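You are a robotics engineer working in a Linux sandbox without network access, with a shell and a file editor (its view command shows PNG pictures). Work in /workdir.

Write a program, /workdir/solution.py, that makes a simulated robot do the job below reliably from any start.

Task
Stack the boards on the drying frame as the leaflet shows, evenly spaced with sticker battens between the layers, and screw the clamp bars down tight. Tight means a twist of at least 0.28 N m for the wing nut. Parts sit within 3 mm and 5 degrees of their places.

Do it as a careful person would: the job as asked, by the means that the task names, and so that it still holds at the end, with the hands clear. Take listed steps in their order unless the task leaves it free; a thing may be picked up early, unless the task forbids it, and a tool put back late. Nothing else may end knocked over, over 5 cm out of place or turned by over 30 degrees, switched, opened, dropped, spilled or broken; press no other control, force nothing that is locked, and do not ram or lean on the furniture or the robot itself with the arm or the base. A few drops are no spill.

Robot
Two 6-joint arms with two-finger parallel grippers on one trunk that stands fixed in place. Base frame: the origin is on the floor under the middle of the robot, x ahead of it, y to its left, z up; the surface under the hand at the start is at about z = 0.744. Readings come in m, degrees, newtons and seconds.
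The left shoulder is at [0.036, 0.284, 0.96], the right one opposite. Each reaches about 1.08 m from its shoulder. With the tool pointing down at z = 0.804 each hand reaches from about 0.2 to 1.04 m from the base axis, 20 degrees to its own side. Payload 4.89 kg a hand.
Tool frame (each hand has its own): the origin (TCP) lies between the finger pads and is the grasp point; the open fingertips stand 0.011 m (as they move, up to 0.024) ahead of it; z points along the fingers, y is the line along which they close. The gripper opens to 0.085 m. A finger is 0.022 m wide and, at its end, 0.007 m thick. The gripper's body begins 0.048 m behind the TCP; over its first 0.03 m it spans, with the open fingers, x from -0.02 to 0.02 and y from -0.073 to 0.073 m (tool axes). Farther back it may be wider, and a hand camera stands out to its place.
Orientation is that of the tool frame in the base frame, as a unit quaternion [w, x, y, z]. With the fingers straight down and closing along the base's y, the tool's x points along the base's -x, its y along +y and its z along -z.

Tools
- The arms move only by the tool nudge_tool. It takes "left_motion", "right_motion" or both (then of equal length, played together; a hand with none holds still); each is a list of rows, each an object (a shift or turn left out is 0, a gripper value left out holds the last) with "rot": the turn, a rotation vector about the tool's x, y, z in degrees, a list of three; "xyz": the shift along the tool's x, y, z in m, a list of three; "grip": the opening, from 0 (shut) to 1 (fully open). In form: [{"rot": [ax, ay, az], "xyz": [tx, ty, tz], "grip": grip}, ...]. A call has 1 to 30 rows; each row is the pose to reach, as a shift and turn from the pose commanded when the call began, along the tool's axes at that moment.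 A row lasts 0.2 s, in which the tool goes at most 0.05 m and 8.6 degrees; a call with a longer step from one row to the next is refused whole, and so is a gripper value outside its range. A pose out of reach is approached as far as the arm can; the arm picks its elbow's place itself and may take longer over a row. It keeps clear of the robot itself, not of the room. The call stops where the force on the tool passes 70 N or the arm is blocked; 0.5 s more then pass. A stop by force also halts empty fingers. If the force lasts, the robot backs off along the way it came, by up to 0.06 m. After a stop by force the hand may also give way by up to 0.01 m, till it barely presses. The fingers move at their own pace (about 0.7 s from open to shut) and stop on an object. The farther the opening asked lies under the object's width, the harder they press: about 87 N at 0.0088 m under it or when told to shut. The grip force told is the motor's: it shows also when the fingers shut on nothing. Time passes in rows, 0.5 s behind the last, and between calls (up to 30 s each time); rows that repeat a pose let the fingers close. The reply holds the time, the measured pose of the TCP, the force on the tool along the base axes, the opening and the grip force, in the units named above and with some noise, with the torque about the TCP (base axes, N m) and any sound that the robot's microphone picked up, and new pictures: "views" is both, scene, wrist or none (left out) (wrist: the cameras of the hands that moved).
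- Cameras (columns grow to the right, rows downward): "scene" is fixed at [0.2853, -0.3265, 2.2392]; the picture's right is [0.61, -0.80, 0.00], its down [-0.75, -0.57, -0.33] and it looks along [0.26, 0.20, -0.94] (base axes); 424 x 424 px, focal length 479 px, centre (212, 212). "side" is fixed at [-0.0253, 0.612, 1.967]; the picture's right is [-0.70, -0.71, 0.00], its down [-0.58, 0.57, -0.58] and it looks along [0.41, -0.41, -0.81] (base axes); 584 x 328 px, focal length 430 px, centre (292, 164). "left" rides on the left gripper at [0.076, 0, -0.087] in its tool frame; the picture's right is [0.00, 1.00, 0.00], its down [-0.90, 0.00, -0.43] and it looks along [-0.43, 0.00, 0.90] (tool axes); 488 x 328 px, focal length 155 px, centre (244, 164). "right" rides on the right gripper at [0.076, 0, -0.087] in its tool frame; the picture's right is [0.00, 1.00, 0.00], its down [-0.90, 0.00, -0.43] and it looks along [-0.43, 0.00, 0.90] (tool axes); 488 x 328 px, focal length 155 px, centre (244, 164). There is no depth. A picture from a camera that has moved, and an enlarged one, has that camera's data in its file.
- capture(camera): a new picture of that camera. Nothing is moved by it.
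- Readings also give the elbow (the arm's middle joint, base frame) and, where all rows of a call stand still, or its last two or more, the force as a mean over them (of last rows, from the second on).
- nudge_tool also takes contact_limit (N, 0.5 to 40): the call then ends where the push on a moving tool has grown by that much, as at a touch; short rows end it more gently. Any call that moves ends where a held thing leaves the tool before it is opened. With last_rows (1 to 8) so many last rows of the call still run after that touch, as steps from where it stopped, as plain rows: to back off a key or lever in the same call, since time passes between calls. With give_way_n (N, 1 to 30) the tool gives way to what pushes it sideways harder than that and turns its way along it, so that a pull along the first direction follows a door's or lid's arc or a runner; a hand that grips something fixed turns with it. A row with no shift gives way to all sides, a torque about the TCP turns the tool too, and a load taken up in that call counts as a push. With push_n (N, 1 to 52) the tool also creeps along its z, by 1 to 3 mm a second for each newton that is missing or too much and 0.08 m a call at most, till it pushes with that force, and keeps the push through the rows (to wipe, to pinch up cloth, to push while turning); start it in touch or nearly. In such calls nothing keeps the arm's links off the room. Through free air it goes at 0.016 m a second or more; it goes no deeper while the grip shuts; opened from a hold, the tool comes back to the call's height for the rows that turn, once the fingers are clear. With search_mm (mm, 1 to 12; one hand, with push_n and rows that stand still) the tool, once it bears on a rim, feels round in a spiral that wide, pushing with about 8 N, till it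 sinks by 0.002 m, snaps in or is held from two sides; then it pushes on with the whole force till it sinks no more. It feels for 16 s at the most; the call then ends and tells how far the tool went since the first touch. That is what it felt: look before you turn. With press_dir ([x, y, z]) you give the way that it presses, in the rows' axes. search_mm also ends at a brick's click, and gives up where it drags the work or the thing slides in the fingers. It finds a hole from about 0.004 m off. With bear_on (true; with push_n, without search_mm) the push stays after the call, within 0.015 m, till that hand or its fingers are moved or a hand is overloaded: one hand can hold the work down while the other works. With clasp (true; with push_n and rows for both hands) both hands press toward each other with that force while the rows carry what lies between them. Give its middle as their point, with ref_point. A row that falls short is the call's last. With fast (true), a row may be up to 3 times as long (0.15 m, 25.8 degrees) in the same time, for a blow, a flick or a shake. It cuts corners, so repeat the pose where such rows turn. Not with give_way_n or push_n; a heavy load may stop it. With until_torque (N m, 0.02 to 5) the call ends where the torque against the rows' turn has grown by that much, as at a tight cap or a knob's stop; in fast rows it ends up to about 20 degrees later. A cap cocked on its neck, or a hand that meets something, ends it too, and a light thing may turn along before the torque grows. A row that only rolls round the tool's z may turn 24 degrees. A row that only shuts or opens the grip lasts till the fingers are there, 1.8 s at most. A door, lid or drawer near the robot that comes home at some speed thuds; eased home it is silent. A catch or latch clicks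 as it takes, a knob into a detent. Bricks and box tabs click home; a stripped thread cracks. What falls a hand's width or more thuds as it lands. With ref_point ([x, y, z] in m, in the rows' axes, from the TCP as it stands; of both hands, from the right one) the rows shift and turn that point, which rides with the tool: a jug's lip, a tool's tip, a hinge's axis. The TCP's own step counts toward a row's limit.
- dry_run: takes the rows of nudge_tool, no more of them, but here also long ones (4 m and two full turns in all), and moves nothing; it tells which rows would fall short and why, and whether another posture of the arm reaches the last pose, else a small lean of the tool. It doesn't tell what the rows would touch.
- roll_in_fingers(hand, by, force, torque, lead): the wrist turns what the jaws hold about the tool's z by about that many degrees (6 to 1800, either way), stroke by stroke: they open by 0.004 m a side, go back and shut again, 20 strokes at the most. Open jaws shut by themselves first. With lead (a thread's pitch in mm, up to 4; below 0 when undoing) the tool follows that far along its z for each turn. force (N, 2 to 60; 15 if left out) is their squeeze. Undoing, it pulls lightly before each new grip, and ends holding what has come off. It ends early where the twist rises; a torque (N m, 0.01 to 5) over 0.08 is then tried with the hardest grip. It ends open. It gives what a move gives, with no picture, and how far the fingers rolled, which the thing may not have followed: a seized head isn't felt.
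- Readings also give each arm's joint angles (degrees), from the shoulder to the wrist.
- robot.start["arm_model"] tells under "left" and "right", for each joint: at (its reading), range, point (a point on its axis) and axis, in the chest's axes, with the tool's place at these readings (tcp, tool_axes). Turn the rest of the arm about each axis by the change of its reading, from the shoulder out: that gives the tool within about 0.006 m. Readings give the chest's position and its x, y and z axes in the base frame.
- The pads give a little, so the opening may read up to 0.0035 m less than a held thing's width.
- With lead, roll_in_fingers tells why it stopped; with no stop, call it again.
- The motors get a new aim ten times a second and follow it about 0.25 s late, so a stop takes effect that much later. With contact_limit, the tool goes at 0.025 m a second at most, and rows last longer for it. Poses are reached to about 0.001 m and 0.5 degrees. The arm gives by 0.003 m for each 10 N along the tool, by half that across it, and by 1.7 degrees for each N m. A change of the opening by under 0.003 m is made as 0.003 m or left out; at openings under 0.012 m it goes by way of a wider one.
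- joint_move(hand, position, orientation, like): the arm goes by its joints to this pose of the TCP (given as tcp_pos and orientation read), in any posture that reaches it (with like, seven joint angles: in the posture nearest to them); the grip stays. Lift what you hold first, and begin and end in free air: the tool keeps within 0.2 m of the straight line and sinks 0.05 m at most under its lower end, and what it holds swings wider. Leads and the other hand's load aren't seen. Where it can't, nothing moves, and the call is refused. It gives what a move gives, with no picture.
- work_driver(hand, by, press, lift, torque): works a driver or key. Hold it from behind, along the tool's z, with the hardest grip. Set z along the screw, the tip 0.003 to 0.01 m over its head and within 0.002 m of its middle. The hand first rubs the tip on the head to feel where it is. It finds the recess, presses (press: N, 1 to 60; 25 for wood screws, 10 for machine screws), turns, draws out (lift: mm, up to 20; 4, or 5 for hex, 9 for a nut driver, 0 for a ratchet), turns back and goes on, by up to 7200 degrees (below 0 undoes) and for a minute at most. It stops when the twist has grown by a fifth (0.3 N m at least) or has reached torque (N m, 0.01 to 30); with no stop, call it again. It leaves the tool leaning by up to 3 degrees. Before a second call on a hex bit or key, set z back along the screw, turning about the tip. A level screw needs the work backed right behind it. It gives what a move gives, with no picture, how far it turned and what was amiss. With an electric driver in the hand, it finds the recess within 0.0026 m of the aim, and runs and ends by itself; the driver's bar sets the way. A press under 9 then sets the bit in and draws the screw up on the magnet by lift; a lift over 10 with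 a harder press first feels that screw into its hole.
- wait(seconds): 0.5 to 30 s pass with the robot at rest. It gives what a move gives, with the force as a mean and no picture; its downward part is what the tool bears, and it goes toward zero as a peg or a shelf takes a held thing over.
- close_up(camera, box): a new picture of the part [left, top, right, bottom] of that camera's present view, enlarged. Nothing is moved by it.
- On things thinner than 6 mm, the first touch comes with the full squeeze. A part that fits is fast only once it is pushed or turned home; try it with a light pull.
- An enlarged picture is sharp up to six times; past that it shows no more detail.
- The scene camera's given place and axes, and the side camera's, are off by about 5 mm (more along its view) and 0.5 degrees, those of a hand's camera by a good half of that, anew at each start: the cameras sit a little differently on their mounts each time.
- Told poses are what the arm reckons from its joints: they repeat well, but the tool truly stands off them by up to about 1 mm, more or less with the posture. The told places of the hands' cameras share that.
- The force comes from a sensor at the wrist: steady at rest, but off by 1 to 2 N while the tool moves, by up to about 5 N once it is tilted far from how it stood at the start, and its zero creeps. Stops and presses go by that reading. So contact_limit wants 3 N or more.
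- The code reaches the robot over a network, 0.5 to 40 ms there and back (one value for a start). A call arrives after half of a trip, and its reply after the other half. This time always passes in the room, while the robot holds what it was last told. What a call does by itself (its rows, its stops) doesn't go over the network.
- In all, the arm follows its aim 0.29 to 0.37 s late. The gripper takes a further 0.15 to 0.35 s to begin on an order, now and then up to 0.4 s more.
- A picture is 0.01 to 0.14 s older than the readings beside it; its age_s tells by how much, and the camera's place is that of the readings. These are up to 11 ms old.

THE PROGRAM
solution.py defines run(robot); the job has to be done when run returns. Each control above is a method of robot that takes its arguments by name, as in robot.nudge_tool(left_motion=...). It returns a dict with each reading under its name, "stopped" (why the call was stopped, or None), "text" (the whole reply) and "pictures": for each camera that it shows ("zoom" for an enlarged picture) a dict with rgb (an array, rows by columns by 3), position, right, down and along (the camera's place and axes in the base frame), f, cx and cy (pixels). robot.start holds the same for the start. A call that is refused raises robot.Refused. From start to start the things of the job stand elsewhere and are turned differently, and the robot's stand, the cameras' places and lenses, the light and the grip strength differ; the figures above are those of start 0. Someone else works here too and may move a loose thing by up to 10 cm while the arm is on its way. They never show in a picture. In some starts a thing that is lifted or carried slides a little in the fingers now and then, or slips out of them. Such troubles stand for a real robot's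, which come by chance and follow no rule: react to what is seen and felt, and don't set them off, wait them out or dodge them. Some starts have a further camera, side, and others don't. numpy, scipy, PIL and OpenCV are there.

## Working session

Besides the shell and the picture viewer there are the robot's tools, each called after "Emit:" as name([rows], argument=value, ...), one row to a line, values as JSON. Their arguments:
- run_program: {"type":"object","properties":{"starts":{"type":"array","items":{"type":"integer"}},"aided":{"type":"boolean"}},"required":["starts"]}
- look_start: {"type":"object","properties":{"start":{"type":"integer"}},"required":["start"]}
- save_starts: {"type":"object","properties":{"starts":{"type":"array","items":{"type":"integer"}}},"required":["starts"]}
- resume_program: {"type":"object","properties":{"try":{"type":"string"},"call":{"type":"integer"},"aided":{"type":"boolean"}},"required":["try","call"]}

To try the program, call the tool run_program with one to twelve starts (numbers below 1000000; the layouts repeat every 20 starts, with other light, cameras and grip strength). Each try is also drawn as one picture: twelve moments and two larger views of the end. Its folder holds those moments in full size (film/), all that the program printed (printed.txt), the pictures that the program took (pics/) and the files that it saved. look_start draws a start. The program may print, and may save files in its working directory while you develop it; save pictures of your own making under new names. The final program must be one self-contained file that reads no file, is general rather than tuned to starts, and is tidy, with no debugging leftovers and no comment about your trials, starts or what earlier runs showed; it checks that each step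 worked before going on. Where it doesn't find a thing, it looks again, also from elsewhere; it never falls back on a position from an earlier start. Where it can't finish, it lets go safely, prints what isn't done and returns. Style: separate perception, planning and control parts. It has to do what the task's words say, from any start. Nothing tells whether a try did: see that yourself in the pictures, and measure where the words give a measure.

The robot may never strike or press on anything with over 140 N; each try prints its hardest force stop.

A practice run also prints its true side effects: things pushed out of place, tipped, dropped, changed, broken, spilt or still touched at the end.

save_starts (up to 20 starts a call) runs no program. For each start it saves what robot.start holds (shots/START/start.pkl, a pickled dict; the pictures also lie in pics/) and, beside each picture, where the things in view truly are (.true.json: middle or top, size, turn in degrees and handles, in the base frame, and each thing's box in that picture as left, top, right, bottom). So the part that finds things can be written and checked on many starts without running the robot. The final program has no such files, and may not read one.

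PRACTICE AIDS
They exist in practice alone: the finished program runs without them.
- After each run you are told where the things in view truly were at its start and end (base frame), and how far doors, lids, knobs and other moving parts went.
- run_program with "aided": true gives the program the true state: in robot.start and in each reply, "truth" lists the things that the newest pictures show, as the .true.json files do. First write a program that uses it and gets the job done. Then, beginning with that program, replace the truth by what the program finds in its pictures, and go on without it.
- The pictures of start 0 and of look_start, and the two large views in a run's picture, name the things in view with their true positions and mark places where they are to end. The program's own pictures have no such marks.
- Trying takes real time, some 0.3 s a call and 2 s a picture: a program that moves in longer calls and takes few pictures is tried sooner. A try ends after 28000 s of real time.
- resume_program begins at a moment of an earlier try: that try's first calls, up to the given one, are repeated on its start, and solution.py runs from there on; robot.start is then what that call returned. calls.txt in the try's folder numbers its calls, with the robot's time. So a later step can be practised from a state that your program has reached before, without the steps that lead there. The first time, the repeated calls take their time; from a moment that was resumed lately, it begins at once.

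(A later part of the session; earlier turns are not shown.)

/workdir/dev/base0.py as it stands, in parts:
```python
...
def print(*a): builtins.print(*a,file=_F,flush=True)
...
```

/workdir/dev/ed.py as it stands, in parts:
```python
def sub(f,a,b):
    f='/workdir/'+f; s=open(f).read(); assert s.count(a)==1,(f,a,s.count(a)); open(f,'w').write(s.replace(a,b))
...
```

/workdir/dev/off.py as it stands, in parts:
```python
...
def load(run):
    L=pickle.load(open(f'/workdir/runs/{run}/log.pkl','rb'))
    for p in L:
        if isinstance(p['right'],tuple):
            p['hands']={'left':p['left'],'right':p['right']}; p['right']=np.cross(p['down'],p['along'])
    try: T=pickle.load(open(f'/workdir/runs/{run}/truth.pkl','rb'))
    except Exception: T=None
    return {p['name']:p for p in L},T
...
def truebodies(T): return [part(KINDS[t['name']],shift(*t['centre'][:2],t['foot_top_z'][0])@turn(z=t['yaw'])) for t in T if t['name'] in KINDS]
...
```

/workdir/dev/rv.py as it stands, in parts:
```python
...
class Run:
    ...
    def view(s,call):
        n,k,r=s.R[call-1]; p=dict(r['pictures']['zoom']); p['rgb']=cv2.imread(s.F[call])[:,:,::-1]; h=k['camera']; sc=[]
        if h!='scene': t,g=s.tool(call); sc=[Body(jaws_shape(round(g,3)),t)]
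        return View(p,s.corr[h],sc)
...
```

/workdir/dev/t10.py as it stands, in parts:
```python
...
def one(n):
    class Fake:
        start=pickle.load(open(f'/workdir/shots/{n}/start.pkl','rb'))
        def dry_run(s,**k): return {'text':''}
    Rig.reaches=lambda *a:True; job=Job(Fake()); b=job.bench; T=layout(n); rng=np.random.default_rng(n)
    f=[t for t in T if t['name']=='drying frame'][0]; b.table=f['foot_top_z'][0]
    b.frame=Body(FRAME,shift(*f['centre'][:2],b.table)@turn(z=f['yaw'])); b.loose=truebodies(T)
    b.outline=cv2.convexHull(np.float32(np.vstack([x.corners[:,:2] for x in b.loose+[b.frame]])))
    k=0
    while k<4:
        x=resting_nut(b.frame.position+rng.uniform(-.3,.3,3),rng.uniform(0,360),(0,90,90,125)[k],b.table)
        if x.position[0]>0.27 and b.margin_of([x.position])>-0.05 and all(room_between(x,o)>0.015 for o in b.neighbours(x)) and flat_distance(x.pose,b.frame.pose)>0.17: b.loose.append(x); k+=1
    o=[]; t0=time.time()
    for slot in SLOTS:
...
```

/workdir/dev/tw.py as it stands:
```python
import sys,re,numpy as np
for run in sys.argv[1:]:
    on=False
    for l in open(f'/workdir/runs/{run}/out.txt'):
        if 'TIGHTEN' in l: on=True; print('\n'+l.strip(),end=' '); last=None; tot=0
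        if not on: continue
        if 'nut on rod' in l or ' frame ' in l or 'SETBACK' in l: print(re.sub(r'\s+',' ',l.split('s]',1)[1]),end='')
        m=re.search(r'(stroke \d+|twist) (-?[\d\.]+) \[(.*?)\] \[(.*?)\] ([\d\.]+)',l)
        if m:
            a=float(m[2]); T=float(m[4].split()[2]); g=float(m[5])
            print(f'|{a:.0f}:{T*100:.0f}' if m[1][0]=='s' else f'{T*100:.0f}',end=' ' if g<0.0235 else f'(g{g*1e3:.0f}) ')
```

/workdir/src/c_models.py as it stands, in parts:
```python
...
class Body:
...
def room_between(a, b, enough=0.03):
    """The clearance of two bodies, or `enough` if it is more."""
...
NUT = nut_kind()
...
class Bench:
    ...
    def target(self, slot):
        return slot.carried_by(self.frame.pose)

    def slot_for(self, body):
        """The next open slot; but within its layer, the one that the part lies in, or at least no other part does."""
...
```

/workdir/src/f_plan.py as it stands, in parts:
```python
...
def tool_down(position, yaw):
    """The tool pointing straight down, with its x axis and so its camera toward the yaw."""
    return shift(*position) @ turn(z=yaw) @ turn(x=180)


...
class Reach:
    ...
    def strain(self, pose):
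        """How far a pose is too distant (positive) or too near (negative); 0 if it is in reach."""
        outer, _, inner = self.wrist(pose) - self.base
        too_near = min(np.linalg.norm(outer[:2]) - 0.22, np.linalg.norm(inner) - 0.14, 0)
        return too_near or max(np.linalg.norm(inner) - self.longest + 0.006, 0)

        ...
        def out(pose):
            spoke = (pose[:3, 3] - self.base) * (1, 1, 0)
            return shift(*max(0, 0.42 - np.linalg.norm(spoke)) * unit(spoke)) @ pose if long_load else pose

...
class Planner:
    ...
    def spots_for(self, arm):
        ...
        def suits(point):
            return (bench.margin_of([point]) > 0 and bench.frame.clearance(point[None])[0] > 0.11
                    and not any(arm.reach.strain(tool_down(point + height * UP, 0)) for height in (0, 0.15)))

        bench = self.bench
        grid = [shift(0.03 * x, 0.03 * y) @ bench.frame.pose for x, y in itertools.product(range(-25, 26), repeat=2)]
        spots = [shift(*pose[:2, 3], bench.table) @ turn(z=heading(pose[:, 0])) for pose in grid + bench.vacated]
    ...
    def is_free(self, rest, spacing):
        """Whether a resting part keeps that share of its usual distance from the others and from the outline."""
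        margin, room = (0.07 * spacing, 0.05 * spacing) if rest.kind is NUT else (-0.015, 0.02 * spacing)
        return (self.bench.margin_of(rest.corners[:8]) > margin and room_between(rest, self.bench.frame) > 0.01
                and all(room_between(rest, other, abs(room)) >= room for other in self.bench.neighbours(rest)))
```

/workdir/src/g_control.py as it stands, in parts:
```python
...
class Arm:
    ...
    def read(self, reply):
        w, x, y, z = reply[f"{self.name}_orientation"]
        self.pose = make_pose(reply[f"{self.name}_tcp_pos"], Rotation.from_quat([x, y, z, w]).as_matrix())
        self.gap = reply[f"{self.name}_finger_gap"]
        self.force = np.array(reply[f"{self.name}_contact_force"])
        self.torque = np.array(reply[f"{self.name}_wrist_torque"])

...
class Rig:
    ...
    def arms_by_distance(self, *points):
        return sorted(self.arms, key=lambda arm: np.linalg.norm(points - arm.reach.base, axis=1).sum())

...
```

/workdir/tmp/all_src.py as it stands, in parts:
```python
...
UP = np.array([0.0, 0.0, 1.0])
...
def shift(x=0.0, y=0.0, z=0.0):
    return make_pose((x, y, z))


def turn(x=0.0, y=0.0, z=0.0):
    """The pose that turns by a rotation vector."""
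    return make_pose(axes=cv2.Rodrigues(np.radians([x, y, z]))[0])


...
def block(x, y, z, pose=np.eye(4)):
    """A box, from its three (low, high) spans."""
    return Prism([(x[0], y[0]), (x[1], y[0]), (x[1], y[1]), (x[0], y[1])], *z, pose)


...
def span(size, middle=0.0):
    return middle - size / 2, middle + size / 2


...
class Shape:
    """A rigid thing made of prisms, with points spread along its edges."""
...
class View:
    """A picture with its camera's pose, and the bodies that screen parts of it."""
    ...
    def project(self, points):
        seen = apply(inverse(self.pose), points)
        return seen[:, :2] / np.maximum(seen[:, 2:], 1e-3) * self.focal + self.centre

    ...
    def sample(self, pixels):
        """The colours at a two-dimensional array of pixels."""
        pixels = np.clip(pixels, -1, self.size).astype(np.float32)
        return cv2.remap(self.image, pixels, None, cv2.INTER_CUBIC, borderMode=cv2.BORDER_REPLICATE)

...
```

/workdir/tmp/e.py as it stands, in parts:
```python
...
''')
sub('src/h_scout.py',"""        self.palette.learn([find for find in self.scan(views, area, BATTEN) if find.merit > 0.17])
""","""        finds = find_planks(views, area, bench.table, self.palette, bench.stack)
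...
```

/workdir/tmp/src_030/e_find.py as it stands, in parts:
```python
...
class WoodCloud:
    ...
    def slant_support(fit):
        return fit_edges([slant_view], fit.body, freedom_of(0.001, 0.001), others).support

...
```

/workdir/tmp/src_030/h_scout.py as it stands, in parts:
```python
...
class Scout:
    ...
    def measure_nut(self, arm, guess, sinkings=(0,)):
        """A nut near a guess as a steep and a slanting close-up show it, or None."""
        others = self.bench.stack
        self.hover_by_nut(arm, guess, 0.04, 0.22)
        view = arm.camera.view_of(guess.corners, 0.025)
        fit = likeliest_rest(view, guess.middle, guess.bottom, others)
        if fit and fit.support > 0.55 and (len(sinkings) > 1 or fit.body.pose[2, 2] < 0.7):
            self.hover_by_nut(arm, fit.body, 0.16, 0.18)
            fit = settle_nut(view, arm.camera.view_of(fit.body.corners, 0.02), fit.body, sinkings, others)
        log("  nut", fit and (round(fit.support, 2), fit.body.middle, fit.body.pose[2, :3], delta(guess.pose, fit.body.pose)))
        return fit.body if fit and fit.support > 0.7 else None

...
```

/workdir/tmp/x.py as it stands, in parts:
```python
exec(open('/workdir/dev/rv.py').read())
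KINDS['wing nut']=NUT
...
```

View /workdir/tmp/a.png

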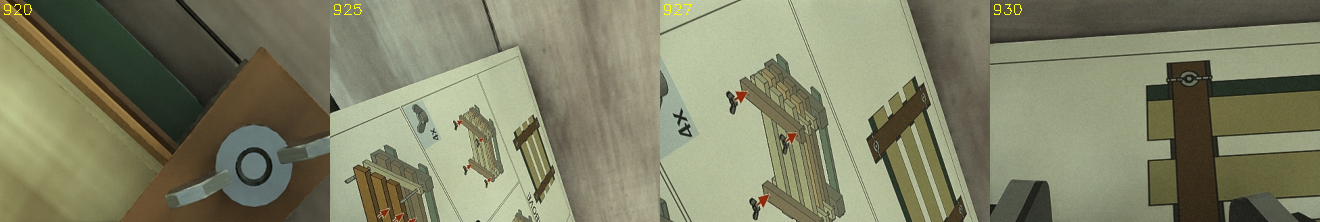

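```bash
cd /workdir && sed -n '/^def settle_nut/,/^def /p' src/e_find.py; cat > dev/t20.py <<'EOF'
exec(open('/workdir/dev/rv.py').read())
import json
for n in range(20):
    T={}
    for f in glob.glob(f'/workdir/shots/{n}/pics/*.true.json'):
        for t in json.load(open(f))['things']: T[t['name'],tuple(t['centre'])]=t
    T=list(T.values()); B=truebodies(T)
    o=[]
    for t in T:
        if not any(k in t['name'] for k in ('board','batten','bar','frame')):
            s=t['size']; b=Body(Shape([block(span(s[0]),span(s[1]),(0,s[2]))]),shift(*t['centre'][:2],t['foot_top_z'][0])@turn(z=t['yaw']))
            o.append(f"{t['name']} {np.round(t['centre'][:2],2)} {np.round(s,2) if n==0 else ''} y{t['yaw']:.0f} d={min(room_between(x,b,0.3) for x in B):.2f}")
    print(n,*o)
EOF
dev/build.sh; python3 dev/t20.py
```

```text
def settle_nut(steep_view, slant_view, nut, sinkings, others):
    """A nut may have rolled till a wing is down, or sunk into a gap, which shows only in a slanting view."""
    def slant_support(fit):
        return fit_edges([slant_view], fit.body, freedom_of(0.001, 0.001), others).support

    ray, fits = nut.middle - steep_view.eye, []
    for roll, sunk in itertools.product((0, 10, -10, 20, -20) if abs(nut.pose[2, 2]) < 0.2 else (0,), sinkings):
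        guess = nut.at(shift(*-sunk * ray / ray[2]) @ nut.pose @ turn(z=roll))
        fits.append(fit_resting_nut(steep_view, guess, others))
    log("  rolls", [(round(f.support, 2), round(slant_support(f), 2)) for f in fits])
    return max(fits, key=slant_support)
0
1
2
3
4
5
6
7
8
9
10
11
12
13
14
15
16
17
18
19
```

```bash
cd /workdir && cat > dev/t21.py <<'EOF'
exec(open('/workdir/dev/rv.py').read())
ims=[]
for n in range(20):
    S=pickle.load(open(f'/workdir/shots/{n}/start.pkl','rb')); v=View(S['pictures']['scene'])
    y,x=np.meshgrid(np.arange(0.75,-0.75,-0.005),np.arange(1.2,0.1,-0.005))
    P=np.dstack([x,y,np.full_like(x,0.75)]); im=v.sample(v.project(P.reshape(-1,3)).reshape(*x.shape,2))
    im=np.ascontiguousarray(np.clip(im,0,255).astype(np.uint8)[:,:,::-1]); cv2.putText(im,str(n),(4,16),0,.6,(0,255,255),2); ims.append(im)
cv2.imwrite('/workdir/tmp/a.png',np.vstack([np.hstack(ims[i:i+5]) for i in range(0,20,5)]))
EOF
python3 dev/t21.py
```

```text
(no output)
```

View /workdir/tmp/a.png

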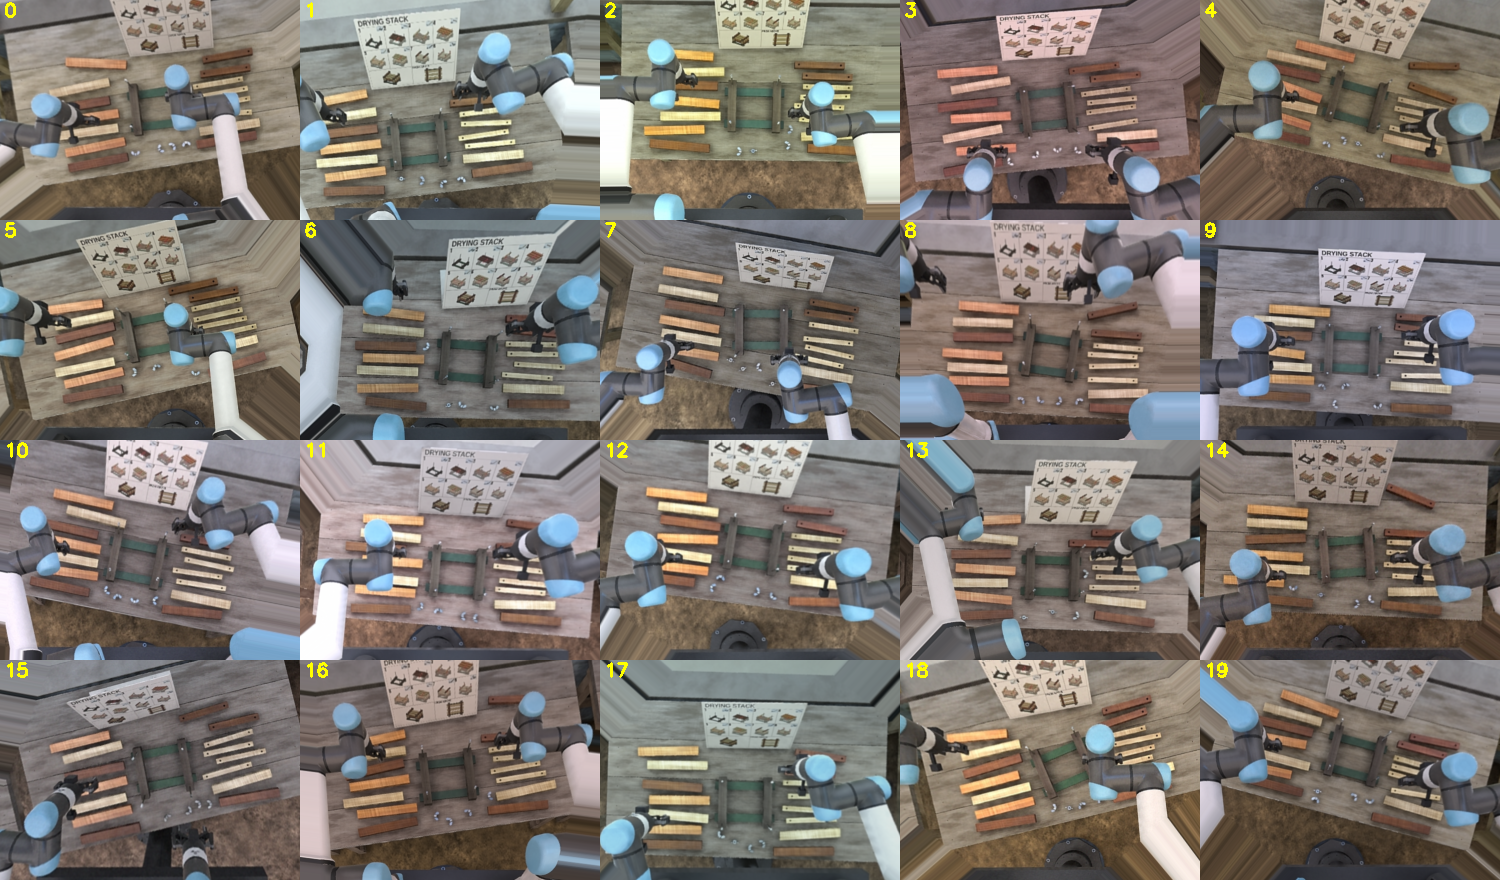

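```bash
cd /workdir && cat > dev/nd.py <<'EOF'
import glob,re,numpy as np
for f in sorted(glob.glob('/workdir/runs/0[2-9]*/out.txt')):
    L=open(f).read().split('\n')
    for i,l in enumerate(L):
        if 'slipped out' in l and 'SETBACK' in l:
            inj='INJECTED' in L[i-1]
            if 'wing nut' not in l and inj: continue
            m=re.search(r'DROPPED \[(.*?)\]',L[i+1])
            if not m: continue
            p=np.array(m[1].split(),float); s=''
            if 'wing nut' in l:
                F=[np.array(x[1].split(','),float) for x in (re.search(r' nut \(\D*(?:0\.[89]|1\.0).*?array\(\[(.*?)\]',k.replace('np.float64','')) for k in L[i:]) if x]
                s=[round(float(np.linalg.norm((q-p)[:2])),3) for q in F[:4]]
            print(f.split('/')[3],'inj' if inj else 'REAL',l.split('the ')[1].split(' slipped')[0],p.round(2),s)
EOF
python3 dev/nd.py
```

```text
025_start8 REAL dark board [0.3  0.36 0.91] 
025_start8 REAL sticker batten [ 0.51 -0.31  0.77] 
028_start103 REAL dark board [0.67 0.42 0.93] 
028_start103 REAL orange board [0.44 0.32 0.78] 
028_start103 REAL orange board [0.44 0.34 0.92] 
029_start102 REAL wing nut [ 0.52 -0.3   0.79] [0.301, 0.301, 0.304, 0.362]
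029_start102 REAL wing nut [ 0.77 -0.14  0.91] [0.001, 0.003, 0.372]
029_start102 REAL wing nut [ 0.77 -0.14  0.92] [0.003, 0.373]
029_start102 REAL wing nut [ 0.77 -0.14  0.91] [0.376]
029_start105 REAL dark board [0.65 0.27 0.93] 
029_start105 REAL orange board [0.41 0.28 0.77] 
029_start105 REAL wing nut [0.42 0.21 0.77] [0.461, 0.459]
029_start105 REAL wing nut [ 0.72 -0.17  0.93] []
029_start111 REAL dark board [0.36 0.35 0.78] 
030_start102 REAL sticker batten [ 0.6  -0.37  0.93] 
030_start102 REAL orange board [0.88 0.19 0.94] 
030_start105 REAL dark board [0.65 0.25 0.93] 
030_start105 REAL sticker batten [ 0.69 -0.36  0.77] 
030_start105 REAL wing nut [ 0.53 -0.28  0.92] [0.073, 0.106, 0.04, 0.367]
030_start110 inj wing nut [ 0.47 -0.02  0.89] [0.12, 0.391, 0.236, 0.389]
030_start110 inj wing nut [0.5  0.37 0.93] [0.053, 0.002]
030_start111 inj wing nut [ 0.36 -0.28  0.93] [0.229, 0.01, 0.439, 0.538]
```

```bash
cd /workdir && python3 - <<'EOF'
import glob,re,numpy as np
A=[];U=[]
for f in sorted(glob.glob('/workdir/runs/02[5-9]*/out.txt')+glob.glob('/workdir/runs/03*/out.txt')):
    L=open(f).read().replace('np.float64','').split('\n')
    for i,l in enumerate(L):
        if ' rolls ' in l:
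            r=eval(l.split('rolls ')[1]); A.append(max(r,key=lambda x:x[1]))
        m=re.search(r' nut \(\(?([\d\.]+)',l)
        if m and ' rolls ' not in L[i-1]: U.append(float(m[1]))
print(sorted(A,key=lambda x:x[1])[:22]); print(sorted(u for u in U if u>0.5)[:25])
EOF
```

```text
[(0.62, 0.37), (0.61, 0.53), (0.7, 0.57), (0.9, 0.87), (0.87, 0.9), (0.97, 0.9), (0.93, 0.91), (0.99, 0.91), (0.86, 0.91), (0.97, 0.91), (0.88, 0.91), (0.99, 0.91), (0.94, 0.92), (0.98, 0.92), (0.95, 0.92), (0.94, 0.92), (0.97, 0.92), (1.0, 0.93), (0.92, 0.93), (0.97, 0.93), (0.96, 0.93), (0.98, 0.93)]
[0.54, 0.54, 0.66, 0.78, 0.95, 0.97, 0.97, 0.97, 0.98, 0.99, 0.99, 0.99, 0.99, 0.99, 0.99, 1.0, 1.0, 1.0, 1.0, 1.0, 1.0]
```

```bash
cd /workdir && cat > tmp/e1.py <<'EOF'
import sys; sys.path.insert(0,'dev')
from ed import *
sub('src/e_find.py','''    return max(fits, key=slant_support)
''','''    best = max(fits, key=slant_support)
    best.support = min(best.support, slant_support(best) + 0.05)
    return best
''')
sub('src/h_scout.py','''        if fit and fit.support > 0.55 and (len(sinkings) > 1 or fit.body.pose[2, 2] < 0.7):
''','''        if fit and fit.support > 0.55 and (len(sinkings) > 1 or fit.body.pose[2, 2] < 0.7 or fit.support < 0.9):
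''')
sub('src/f_plan.py','(0.07 * spacing, 0.05 * spacing)','(0.13 * spacing, 0.05 * spacing)')
EOF
python3 tmp/e1.py; dev/build.sh; python3 dev/t10.py | cut -c1-150 | awk '{print $1,$(NF-4),$(NF-3),$(NF-2),$(NF-1),$NF}' | tr '\n' ';'; grep -c INJECT solution.py
```

```text
0 8>0 9>9>0 11>10>0 0 t=4;1 D30:9>9>0 8>0 0 9>0 t=5;2 11>9>0 21>9>0 9>9>0 X t=10;3 0 9>9>0 14>0 9>0 t=3;4 26>0 8>0 8>0 9>9>0 t=3;5 8>0 9>9>0 5 9>0 t=4;6 8>0 12>10>0 0 14>10>0 t=5;7 0 8>0 17>14>0 10>9>0 t=5;8 8>0 9>0 14>9>0 0 t=3;9 0 22>9>0 17>10>0 9>0 t=8;10 9>9>0 8>0 9>0 0 t=3;11 0 9>9>0 9>0 9>0 t=4;12 0 9>9>0 14>0 8>0 t=3;13 8>0 9>9>0 8>0 1 t=3;14 16>10>0 2 9>0 9>9>0 t=9;15 12>0 9>0 6 9>9>5 t=3;16 8>0 8>0 9>9>0 0 t=3;17 8>0 9>0 12>10>0 0 t=3;18 12>10>0 D60:10>9>0 15>0 X t=8;19 9>9>0 0 9>0 8>8>8>8> t=6;0
```

```bash
cd /workdir && cat > tmp/e1.py <<'EOF'
import sys; sys.path.insert(0,'dev')
from ed import *
sub('src/f_plan.py','''                    and not any(arm.reach.strain(tool_down(point + height * UP, 0)) for height in (0, 0.15)))

        bench = self.bench
''','''                    and not any(user.reach.strain(tool_down(point + height * UP, 0))
                                for user in users for height in (0, 0.15)))

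        bench, users = self.bench, [arm]
        if arm.load.kind is NUT and bench.open_slots:
            users.append(self.rig.arms_by_distance(bench.target(bench.slot_for(arm.held)).position)[0])
''')
EOF
python3 tmp/e1.py; dev/build.sh; python3 dev/t10.py | cut -c1-150 | awk '{print $1,$(NF-4),$(NF-3),$(NF-2),$(NF-1),$NF}' | tr '\n' ';'
```

```text
0 8>0 9>9>0 11>10>0 0 t=5;1 D30:9>9>0 8>0 0 9>0 t=6;2 11>9>0 21>9>0 9>9>0 X t=9;3 0 9>9>0 14>0 9>0 t=3;4 26>0 8>0 8>0 9>9>0 t=4;5 8>0 9>9>0 5 9>0 t=4;6 8>0 12>10>0 0 14>10>0 t=4;7 0 8>0 17>9>0 10>9>0 t=4;8 8>0 9>0 14>9>0 0 t=3;9 0 22>9>0 17>10>0 9>0 t=7;10 9>9>0 8>0 9>0 0 t=3;11 0 9>9>0 9>0 9>0 t=4;12 0 9>9>0 14>0 8>0 t=3;13 8>0 9>9>0 8>0 1 t=3;14 16>10>0 2 9>0 9>9>0 t=7;15 12>0 8>0 7 9>9>5 t=3;16 8>0 8>0 9>9>0 0 t=2;17 8>0 9>0 12>10>0 0 t=3;18 12>10>0 D60:10>9>0 15>0 X t=8;19 9>9>0 0 9>0 8>0 t=6;
```

Emit:
run_program(starts=[214,216,219,202])

```text
start 214: the program ran to its end; ended at 2519 s after 1328 calls; force stops 0; side effects: none; picture: runs/031_start214/film.png
truly, at the start (base frame, m): drying frame middle [0.621, 0.027, 0.826], turned -86.0 degrees; dark board middle [0.402, 0.343, 0.755], turned -95.0 degrees; dark board middle [0.709, 0.378, 0.755], turned -88.0 degrees; dark board middle [0.366, -0.294, 0.755], turned -96.0 degrees; sticker batten middle [0.516, -0.326, 0.753], turned -94.0 degrees; sticker batten middle [0.575, -0.284, 0.753], turned -92.0 degrees; orange board middle [0.499, 0.487, 0.755], turned -94.0 degrees; orange board middle [0.626, 0.392, 0.755], turned -93.0 degrees; orange board middle [0.848, 0.368, 0.755], turned -95.0 degrees; sticker batten middle [0.635, -0.297, 0.753], turned -93.0 degrees; sticker batten middle [0.687, -0.3, 0.753], turned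 -93.0 degrees; pale board middle [0.56, 0.36, 0.755], turned -93.0 degrees; pale board middle [0.783, 0.371, 0.755], turned -93.0 degrees; pale board middle [0.445, -0.329, 0.755], turned -90.0 degrees; clamp bar middle [0.733, -0.288, 0.757], turned -94.0 degrees; clamp bar middle [0.919, -0.292, 0.757], turned -112.0 degrees
truly, at the end (base frame, m): drying frame middle [0.622, 0.026, 0.826], turned -86.0 degrees; dark board middle [0.622, 0.026, 0.801], turned -86.0 degrees; dark board middle [0.561, 0.022, 0.801], turned -86.0 degrees; dark board middle [0.683, 0.031, 0.801], turned -86.0 degrees; sticker batten middle [0.615, 0.136, 0.848], turned 4.0 degrees; sticker batten middle [0.63, -0.083, 0.817], turned -176.0 degrees; orange board middle [0.685, 0.032, 0.832], turned -86.0 degrees; orange board middle [0.621, 0.026, 0.832], turned -86.0 degrees; orange board middle [0.561, 0.022, 0.833], turned -85.0 degrees; sticker batten middle [0.614, 0.136, 0.817], turned 4.0 degrees; sticker batten middle [0.63, -0.083, 0.848], turned 4.0 degrees; pale board middle [0.622, 0.026, 0.864], turned -86.0 degrees; pale board middle [0.561, 0.022, 0.864], turned -86.0 degrees; pale board middle [0.685, 0.032, 0.864], turned -86.0 degrees; clamp bar middle [0.632, -0.082, 0.884], turned -176.0 degrees; clamp bar middle [0.615, 0.137, 0.884], turned 4.0 degrees
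Setback: the wing nut does not get tight
The stack is built and all wing nuts are tight.

start 216: the program ran to its end; ended at 2373 s after 1274 calls; force stops 0; side effects: none; picture: runs/031_start216/film.png
truly, at the start (base frame, m): drying frame middle [0.625, 0.023, 0.819], turned -83.0 degrees; dark board middle [0.38, 0.32, 0.748], turned -78.0 degrees; dark board middle [0.668, 0.388, 0.748], turned -77.0 degrees; dark board middle [0.477, -0.329, 0.748], turned -84.0 degrees; sticker batten middle [0.631, -0.345, 0.746], turned -81.0 degrees; sticker batten middle [0.678, -0.316, 0.746], turned -80.0 degrees; orange board middle [0.459, 0.323, 0.748], turned -83.0 degrees; orange board middle [0.599, 0.362, 0.748], turned -81.0 degrees; orange board middle [0.815, 0.383, 0.748], turned -78.0 degrees; sticker batten middle [0.732, -0.33, 0.746], turned -85.0 degrees; sticker batten middle [0.779, -0.307, 0.746], turned -83.0 degrees; pale board middle [0.515, 0.393, 0.748], turned -82.0 degrees; pale board middle [0.743, 0.381, 0.748], turned -82.0 degrees; pale board middle [0.563, -0.368, 0.748], turned -78.0 degrees; clamp bar middle [0.833, -0.27, 0.75], turned -86.0 degrees; clamp bar middle [1.018, -0.307, 0.75], turned 92.0 degrees
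truly, at the end (base frame, m): drying frame middle [0.627, 0.024, 0.819], turned -85.0 degrees; dark board middle [0.627, 0.024, 0.794], turned -85.0 degrees; dark board middle [0.565, 0.02, 0.794], turned -85.0 degrees; dark board middle [0.688, 0.03, 0.794], turned -85.0 degrees; sticker batten middle [0.636, -0.084, 0.842], turned 5.0 degrees; sticker batten middle [0.636, -0.084, 0.81], turned 5.0 degrees; orange board middle [0.627, 0.024, 0.826], turned -85.0 degrees; orange board middle [0.563, 0.019, 0.826], turned -85.0 degrees; orange board middle [0.687, 0.028, 0.826], turned -85.0 degrees; sticker batten middle [0.617, 0.133, 0.841], turned 4.0 degrees; sticker batten middle [0.617, 0.134, 0.81], turned 4.0 degrees; pale board middle [0.566, 0.02, 0.858], turned -86.0 degrees; pale board middle [0.627, 0.025, 0.858], turned -85.0 degrees; pale board middle [0.689, 0.03, 0.857], turned -85.0 degrees; clamp bar middle [0.636, -0.085, 0.878], turned -175.0 degrees; clamp bar middle [0.618, 0.135, 0.877], turned -175.0 degrees
Setback: the dark board slipped out of the fingers
The stack is built and all wing nuts are tight.

start 219: the program ran to its end; ended at 2477 s after 1254 calls; force stops 0; side effects: none; picture: runs/031_start219/film.png
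truly, at the start (base frame, m): drying frame middle [0.708, -0.018, 0.816], turned -105.0 degrees; dark board middle [0.566, 0.388, 0.745], turned -104.0 degrees; dark board middle [0.865, 0.338, 0.745], turned -104.0 degrees; dark board middle [0.373, -0.253, 0.745], turned -104.0 degrees; sticker batten middle [0.522, -0.328, 0.743], turned -99.0 degrees; sticker batten middle [0.594, -0.312, 0.743], turned -106.0 degrees; orange board middle [0.651, 0.447, 0.745], turned -103.0 degrees; orange board middle [0.797, 0.373, 0.745], turned -101.0 degrees; orange board middle [0.978, 0.206, 0.745], turned -110.0 degrees; sticker batten middle [0.633, -0.328, 0.743], turned -105.0 degrees; sticker batten middle [0.673, -0.339, 0.743], turned 74.0 degrees; pale board middle [0.698, 0.354, 0.745], turned -105.0 degrees; pale board middle [0.923, 0.293, 0.745], turned -105.0 degrees; pale board middle [0.451, -0.313, 0.745], turned -107.0 degrees; clamp bar middle [0.744, -0.358, 0.747], turned -105.0 degrees; clamp bar middle [0.786, -0.421, 0.747], turned 78.0 degrees
truly, at the end (base frame, m): drying frame middle [0.708, -0.014, 0.816], turned -106.0 degrees; dark board middle [0.708, -0.014, 0.791], turned -105.0 degrees; dark board middle [0.648, 0.002, 0.791], turned -106.0 degrees; dark board middle [0.767, -0.031, 0.791], turned -106.0 degrees; sticker batten middle [0.739, 0.091, 0.839], turned -15.0 degrees; sticker batten middle [0.679, -0.12, 0.807], turned -16.0 degrees; orange board middle [0.768, -0.03, 0.823], turned -105.0 degrees; orange board middle [0.648, 0.003, 0.823], turned -105.0 degrees; orange board middle [0.708, -0.014, 0.823], turned -105.0 degrees; sticker batten middle [0.737, 0.093, 0.807], turned -16.0 degrees; sticker batten middle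 [0.679, -0.119, 0.839], turned 164.0 degrees; pale board middle [0.708, -0.014, 0.855], turned -106.0 degrees; pale board middle [0.649, 0.002, 0.855], turned -106.0 degrees; pale board middle [0.768, -0.03, 0.855], turned -105.0 degrees; clamp bar middle [0.68, -0.12, 0.875], turned -16.0 degrees; clamp bar middle [0.738, 0.093, 0.875], turned 164.0 degrees
Setback: the dark board slipped out of the fingers
Setback: the orange board slipped out of the fingers
Setback: the orange board is no longer where it was
Setback: the fingers did not close on the wing nut
Setback: the fingers did not close on the wing nut
Setback: the fingers did not close on the wing nut
Setback: the fingers did not close on the wing nut
Setback: the fingers did not close on the wing nut
Setback: the fingers did not close on the wing nut
The stack is built and all wing nuts are tight.

start 202: the program ran to its end; ended at 2099 s after 1195 calls; force stops 0; side effects: none; picture: runs/031_start202/film.png
truly, at the start (base frame, m): drying frame middle [0.667, -0.024, 0.819], turned -91.0 degrees; dark board middle [0.476, 0.349, 0.749], turned -95.0 degrees; dark board middle [0.779, 0.31, 0.749], turned -91.0 degrees; dark board middle [0.458, -0.443, 0.749], turned -93.0 degrees; sticker batten middle [0.603, -0.374, 0.747], turned 86.0 degrees; sticker batten middle [0.675, -0.35, 0.747], turned -92.0 degrees; orange board middle [0.554, 0.375, 0.749], turned 92.0 degrees; orange board middle [0.696, 0.301, 0.749], turned -95.0 degrees; orange board middle [0.931, 0.332, 0.749], turned -93.0 degrees; sticker batten middle [0.724, -0.38, 0.747], turned -89.0 degrees; sticker batten middle [0.772, -0.393, 0.747], turned -92.0 degrees; pale board middle [0.624, 0.295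, 0.749], turned -90.0 degrees; pale board middle [0.843, 0.277, 0.749], turned -89.0 degrees; pale board middle [0.53, -0.409, 0.749], turned -87.0 degrees; clamp bar middle [0.824, -0.39, 0.751], turned -92.0 degrees; clamp bar middle [0.881, -0.351, 0.751], turned -91.0 degrees
truly, at the end (base frame, m): drying frame middle [0.837, -0.003, 0.819], turned -162.0 degrees; dark board middle [0.836, -0.004, 0.794], turned -161.0 degrees; dark board middle [0.817, 0.056, 0.794], turned -161.0 degrees; dark board middle [0.857, -0.062, 0.794], turned -162.0 degrees; sticker batten middle [0.942, 0.031, 0.81], turned 109.0 degrees; sticker batten middle [0.733, -0.038, 0.81], turned 108.0 degrees; orange board middle [0.818, 0.054, 0.826], turned 18.0 degrees; orange board middle [0.837, -0.004, 0.826], turned -162.0 degrees; orange board middle [0.857, -0.062, 0.826], turned -162.0 degrees; sticker batten middle [0.733, -0.037, 0.842], turned -72.0 degrees; sticker batten middle [0.943, 0.031, 0.842], turned -72.0 degrees; pale board middle [0.84, -0.005, 0.858], turned -162.0 degrees; pale board middle [0.819, 0.052, 0.858], turned -161.0 degrees; pale board middle [0.857, -0.062, 0.858], turned -162.0 degrees; clamp bar middle [0.942, 0.03, 0.878], turned -72.0 degrees; clamp bar middle [0.734, -0.038, 0.878], turned 108.0 degrees
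Setback: the sticker batten slipped out of the fingers
Setback: the pale board slipped out of the fingers
Setback: the wing nut was hemmed in
Setback: the frame is not where it was
Setback: the frame is not where it was
Setback: the frame is not where it was
Setback: the frame is not where it was
Setback: the frame is not where it was
Setback: the frame is not where it was
Setback: the frame is not where it was
Setback: the frame is not where it was
Setback: the frame is not where it was
Setback: the frame is not where it was
Setback: the frame is not where it was
Giving up: the frame is not where it was
Not done. Not in place: nothing. Wing nuts not tight: 3.
```

```bash
cd /workdir; python3 dev/tw.py 031_start202 | cut -c1-900 | head -8;  python3 dev/tw.py 031_start214 031_start216 031_start219 | sed 's/nut on rod.*deg//' | cut -c1-260
```

```text
[910 1646s] TIGHTEN 15 right 0.2  frame 0.57 0.75 [0.2 0.1 0. ]mm [ 0. 0. -0.12]deg  nut on rod 0.95 [-1.6 -1.1 -0.2]mm [ 0. 0. 80.98]deg |-37:-7 23 13 22 13 19 17 |-27:-8 17 23 18 
[932 1690s] TIGHTEN 16 right 0.2  frame 0.64 0.83 [ 0. -0.9 0. ]mm [ 0. 0. -0.14]deg  nut on rod 0.99 [-1.1 -0.4 0.2]mm [ 0. 0. -10.57]deg |72:21 10 17 16 17 16 18 |90:20 |-46:23 14 14 16 18 17 14 |-23:-8 26 13 23 13 25 13 |-16:-3 18 21 12 24 12 25 |-12:-5 17 21 14 23 14 23 |-8:-5 13 20 22 15 22 13 |-2:-10 26 12 21 11 24 14 |1:-8 17 25 14 25 16 26 |5:-8 17 28 13 27 15 25 |8:-5 19 34 25 
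[1011 1787s] TIGHTEN 17 left 0.2  frame 0.63 0.84 [-0.9 0.1 0. ]mm [ 0. 0. -0.04]deg  nut on rod 0.95 [-0.2 -0.7 0.4]mm [ 0. 0. 164.3]deg |46:3 |89:9 |-46:10 |-25:-5 15 23 12 17 18 23 |-21:-4 18 19 18 17 19 17 |-8:-2 14 18 22 7 21 8 |3:-7 25 15 21 16 23 13 |8:-5 19 20 22 14 26 15 |11:-8 17 20 22 9 26 12 |15:-5 26 15 18 22 15 22 |20:-9 17 18 23 14 23 12 |24:-6 16 23 14 28 12 29 |27:-10 15 35 34 
[1094 1901s] TIGHTEN 18 left 0.2  frame 0.76 0.81 [-0.2 0.1 0. ]mm [ 0. 0. -0.06]deg  nut on rod 1.0 [ 0.1 -0.4 -0. ]mm [ 0. 0. -0.67]deg |25:10 |69:7 |90:8 |-47:11 |-3:13 |41:22 12 22 13 24 11 17 |61:-10 33 20 
[1120 1964s] TIGHTEN 15 right 0.45  frame 0.55 0.65 [ 1.3 -2.8 0. ]mm [0. 0. 0.57]deg  SETBACK the frame is not where it was [ 0.7138 -0.0785 1.0857] 
[1125 1980s] TIGHTEN 15 right 0.45  frame 0.53 0.72 [ 0.6 -0.9 0. ]mm [ 0. 0. -0.04]deg  nut on rod 0.98 [-2.1 -1.4 -0.8]mm [ 0. 0. 68.8]deg |-34:9 |-13:38 |9:44 |31:42 |53:46 38 38 47 31 40 43 |62:11 37 46 30 39 48 32 |65:4 42 42 44 43 50 36 |68:8 41 45 42 52 37 53 |71:8 38 50 36 37 49 49 
[1172 2061s] TIGHTEN 16 right 0.45  frame 0.25 0.19 [-10.3 -13.9 0. ]mm [0. 0. 1.46]deg  SETBACK the frame is not where it was [ 0.6129 -0.0759 1.0829] 

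[811 1477s] TIGHTEN 15 right 0.2  frame 0.84 0.88 [ 0.3 -0.1 0. ]mm [0. 0. 0.03]deg   |28:5 |71:6 |90:6 |-46:6 |-2:6 |42:6 |86:6 |-50:5 |-6:4 |38:5 |82:4 |90:5 |-46:7 |-2:7 |42:7 |86:8 |-62:12 9 11 9 7 9 10 12 10 11 11 12 9 11 10 10 11 10 11 10 11 9 11 10 10 9
[967 1710s] TIGHTEN 15 right 0.2  frame 0.82 0.89 [ 0.1 -1.1 0. ]mm [0. 0. 0.25]deg   17 16 17 18 15 16 18 17 17 15 16 16 17 16 13 15 13 15 15 16 13 13 15 16 15 16 15 13 12 14 13 13 13 11 8 9 9 9 7 4 7 2 9 12 14 13 18 18 18 17 18 19 17 18 21 15 19 19 19 19 20 
[1045 1784s] TIGHTEN 16 right 0.2  frame 0.82 0.89 [0.4 0.4 0. ]mm [0. 0. 0.04]deg   |19:7 |63:7 |90:7 |-46:7 |-2:6 |42:6 |86:6 |-50:7 |-6:8 |38:9 |82:9 |90:11 |-46:9 |-2:15 |42:20 |86:26 17 21 14 21 13 20 |-86:-5 18 23 16 21 18 
[1090 1913s] TIGHTEN 17 left 0.2  frame 0.83 0.87 [-1.6 0.7 0. ]mm [ 0. 0. -0.17]deg   |-52:8 |-8:7 |36:9 |80:8 |90:8 |-46:9 |-2:8 |42:8 |86:8 |-50:7 |-6:7 |38:6 |82:8 |90:8 |-46:6 |-2:7 |42:8 |86:13 |-50:18 |-11:-5 17 21 16 20 21 16 |-7:-4 19 22 16 22 20 
[1141 2070s] TIGHTEN 18 left 0.2  frame 0.83 0.94 [ 0.3 -0.3 0. ]mm [ 0. 0. -0.05]deg   |-73:9 |-29:9 |15:10 |59:8 |90:9 |-46:9 |-3:9 |42:14 |86:16 |-50:30 19 
[1165 2151s] TIGHTEN 15 right 0.45  frame 0.83 0.92 [ 0.6 -1.4 0. ]mm [0. 0. 0.07]deg   |20:13 |32:29 49 48 
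[1180 2190s] TIGHTEN 16 right 0.45  frame 0.79 0.89 [0.3 0.5 0. ]mm [0. 0. 0.12]deg   |-94:9 |-72:25 |-51:45 |-34:12 36 33 37 47 39 
[1198 2238s] TIGHTEN 17 left 0.45  frame 0.82 0.87 [-1. 0.6 0. ]mm [ 0. 0. -0.2]deg   |-14:20 |-1:17 42 41 54 38 42 57 |2:25 42 42 51 43 
[1222 2285s] TIGHTEN 18 left 0.45  frame 0.82 0.89 [0.3 0.3 0. ]mm [0. 0. 0.05]deg   |-58:9 |-37:24 |-15:31 |7:53 28 36 40 41 44 43 |24:8 46 31 52 33 38 49 |37:19 43 44 56 39 
[1253 2349s] TIGHTEN 15 right 0.45  frame 0.84 0.92 [ 0.4 -1.4 0. ]mm [ 0. 0. -0.03]deg   |21:7 |32:33 50 52 
[1268 2388s] TIGHTEN 16 right 0.45  frame 0.81 0.88 [0.2 0.7 0. ]mm [0. 0. 0.09]deg   |-43:14 |-21:40 |-4:27 45 41 48 39 
[1284 2429s] TIGHTEN 17 left 0.45  frame 0.8 0.92 [-1. 0.3 0. ]mm [ 0. 0. -0.11]deg   |-8:14 |3:19 45 56 42 
[1300 2468s] TIGHTEN 18 left 0.45  frame 0.82 0.91 [0.2 0.2 0. ]mm [0. 0. 0.03]deg   
[794 1455s] TIGHTEN 15 right 0.2  frame 0.83 0.88 [0.2 0.8 0. ]mm [ 0. 0. -0.09]deg   |-68:5 |-24:7 |20:5 |64:6 |90:5 |-46:7 |-2:5 |42:6 |86:7 |-50:8 |-6:9 |38:16 |81:19 |90:21 14 20 19 19 20 15 |-70:-6 18 20 22 16 20 21 |-64:-3 20 22 19 
[842 1585s] TIGHTEN 16 right 0.2  frame 0.84 0.95 [-0.2 -0.4 0. ]mm [0. 0. 0.11]deg   |-7:16 |37:23 16 19 19 19 21 15 |62:-7 20 20 18 20 20 19 |68:-5 19 20 22 17 21 16 |73:-5 19 21 17 20 21 18 
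[880 1641s] TIGHTEN 17 left 0.2  frame 0.79 0.78 [ 0.1 -1.1 0. ]mm [0. 0. 0.06]deg   |-13:2 |31:2 |75:2 |90:2 |-46:2 |-2:1 |42:1 |86:1 |-50:0 |-6:2 |38:0 |82:1 |90:4 |-46:6 |-2:9 |42:7 |86:23 11 15 12 16 17 15 |-88:-8 15 19 18 18 21 13 |-84:-10 16 19 18 21 12 
[968 1818s] TIGHTEN 18 left 0.2  frame 0.82 0.88 [-0. -0. 0.]mm [ 0. 0. -0.01]deg   |36:5 |80:6 |90:4 |-46:7 |-2:7 |42:8 |86:15 |-51:23 14 17 20 19 11 17 |-27:-10 17 21 14 21 15 25 |-23:-10 14 18 19 20 17 20 |-18:-10 18 20 18 23 14 22 |-14:-9 17 22 15 24 12 25
[1034 1929s] TIGHTEN 15 right 0.45  frame 0.83 0.88 [1.2 0.3 0. ]mm [ 0. 0. -0.27]deg   |-72:5 |-61:26 44 47 45 
[1050 1970s] TIGHTEN 16 right 0.45  frame 0.82 0.87 [-0.3 0.2 0. ]mm [ 0. 0. -0.01]deg   |-113:6 |-92:21 |-70:27 |-48:39 |-47:2 34 36 33 26 29 26 |-42:-2 30 30 35 35 20 26 |-19:18 34 50 20 58 28 38 |-16:6 36 40 50 27 29 54 |-13:1 50 31 38 58 28 51 |-10:3 34 56
[1111 2065s] TIGHTEN 17 left 0.45  frame 0.84 0.89 [ 0. -1.5 0. ]mm [ 0. 0. -0.41]deg   |-69:14 |-55:11 43 60 39 
[1127 2106s] TIGHTEN 18 left 0.45  frame 0.82 0.95 [-0.2 0. 0. ]mm [0. 0. 0.01]deg   |-12:9 |10:27 |32:34 |53:46 28 32 39 38 37 38 |58:-5 29 31 42 42 32 30 |72:6 44 39 29 46 24 41 |76:1 32 47 23 28 32 32 |85:10 33 51 39 
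[1171 2184s] TIGHTEN 15 right 0.45  frame 0.83 0.9 [0.9 0.3 0. ]mm [ 0. 0. -0.74]deg   |-70:20 |-60:11 40 55 72 
[1187 2224s] TIGHTEN 16 right 0.45  frame 0.8 0.88 [-0.5 -0.2 0. ]mm [0. 0. 0.07]deg   |-14:16 |-0:7 39 50 37 40 45 59 |4:5 31 31 40 34 52 42 
[1211 2263s] TIGHTEN 17 left 0.45  frame 0.83 0.86 [-0.2 -0.9 0. ]mm [ 0. 0. -0.02]deg   |-64:16 |-53:13 59 35 50 41 
[1228 2304s] TIGHTEN 18 left 0.45  frame 0.81 0.88 [-0. -0.1 0. ]mm [ 0. 0. -0.05]deg   
[911 1676s] TIGHTEN 15 right 0.2  frame 0.88 0.9 [0.3 0.5 0. ]mm [ 0. 0. -0.03]deg   |-63:5 |-19:7 |25:6 |69:4 |90:4 |-46:3 |-2:5 |42:3 |86:5 |-50:5 |-6:6 |38:5 |82:4 |90:7 |-46:6 |-2:6 |42:12 |86:19 |-53:5 19 20 20 19 20 21 |-46:6 20 20 19 20 20 20 |-40:5 18 
[971 1823s] TIGHTEN 16 right 0.2  frame 0.85 0.92 [ 0.3 -0.3 0. ]mm [0. 0. 0.05]deg   |-30:6 |14:8 |58:7 |90:10 |-46:9 |-2:11 |42:14 |86:15 |-50:24 20 
[994 1894s] TIGHTEN 17 left 0.2  frame 0.83 0.77 [0.5 0.1 0. ]mm [0. 0. 0.06]deg   |-63:2 |-19:3 |25:5 |69:3 |90:1 |-46:2 |-2:3 |42:4 |86:1 |-50:8 |-6:16 |4:7 14 15 15 17 15 14 |10:5 14 17 17 17 19 17 |16:6 15 19 19 17 20 19 |20:4 22 15 21 18 
[1046 2012s] TIGHTEN 18 left 0.2  frame 0.84 0.83 [0.8 0.3 0. ]mm [0. 0. 0.24]deg   |-73:5 |-29:6 |15:5 |59:7 |90:5 |-46:4 |-2:6 |42:5 |86:8 |-50:8 |-6:7 |38:14 |82:27 18 
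[1073 2105s] TIGHTEN 15 right 0.45  frame 0.83 0.91 [-0.2 -0. 0. ]mm [ 0. 0. -0.49]deg   |-43:7 |-32:30 53 42 
[1088 2144s] TIGHTEN 16 right 0.45  frame 0.88 0.89 [-0.3 -0.4 0. ]mm [0. 0. 0.04]deg   |-58:9 |-36:19 |-15:28 |7:39 |28:54 50 
[1103 2192s] TIGHTEN 17 left 0.45  frame 0.81 0.84 [ 0.7 -0.3 0. ]mm [ 0. 0. -0.12]deg   11 9 8 8 2 6 5 3 1 2 -1 0 -2 -3 -5 -5 -2 2 8 12 13 25 28 25 30 32 37 41 43 44 46 48 
[1146 2248s] TIGHTEN 18 left 0.45  frame 0.81 0.8 [0.9 0.6 0. ]mm [0. 0. 0.42]deg   |-107:4 |-86:13 |-64:32 |-42:33 |-20:49 39 
[1161 2295s] TIGHTEN 15 right 0.45  frame 0.83 0.92 [-0. -0.2 0. ]mm [ 0. 0. -0.58]deg   |-42:8 |-31:27 56 49 
[1176 2334s] TIGHTEN 16 right 0.45  frame 0.88 0.89 [-0.4 -0.1 0. ]mm [0. 0. 0.1]deg   |18:11 |39:44 |55:35 42 43 50 44 
[1192 2370s] TIGHTEN 17 left 0.45  frame 0.79 0.81 [ 0.7 -0.2 0. ]mm [ 0. 0. -0.08]deg   7 6 6 6 3 2 3 0 -2 -1 -1 -3 -9 -2 -8 -9 -5 4 9 13 15 19 25 26 30 32 33 38 37 45 44 48 46 
[1236 2426s] TIGHTEN 18 left 0.45  frame 0.81 0.82 [0.6 0.7 0. ]mm [0. 0. 0.33]deg   
```

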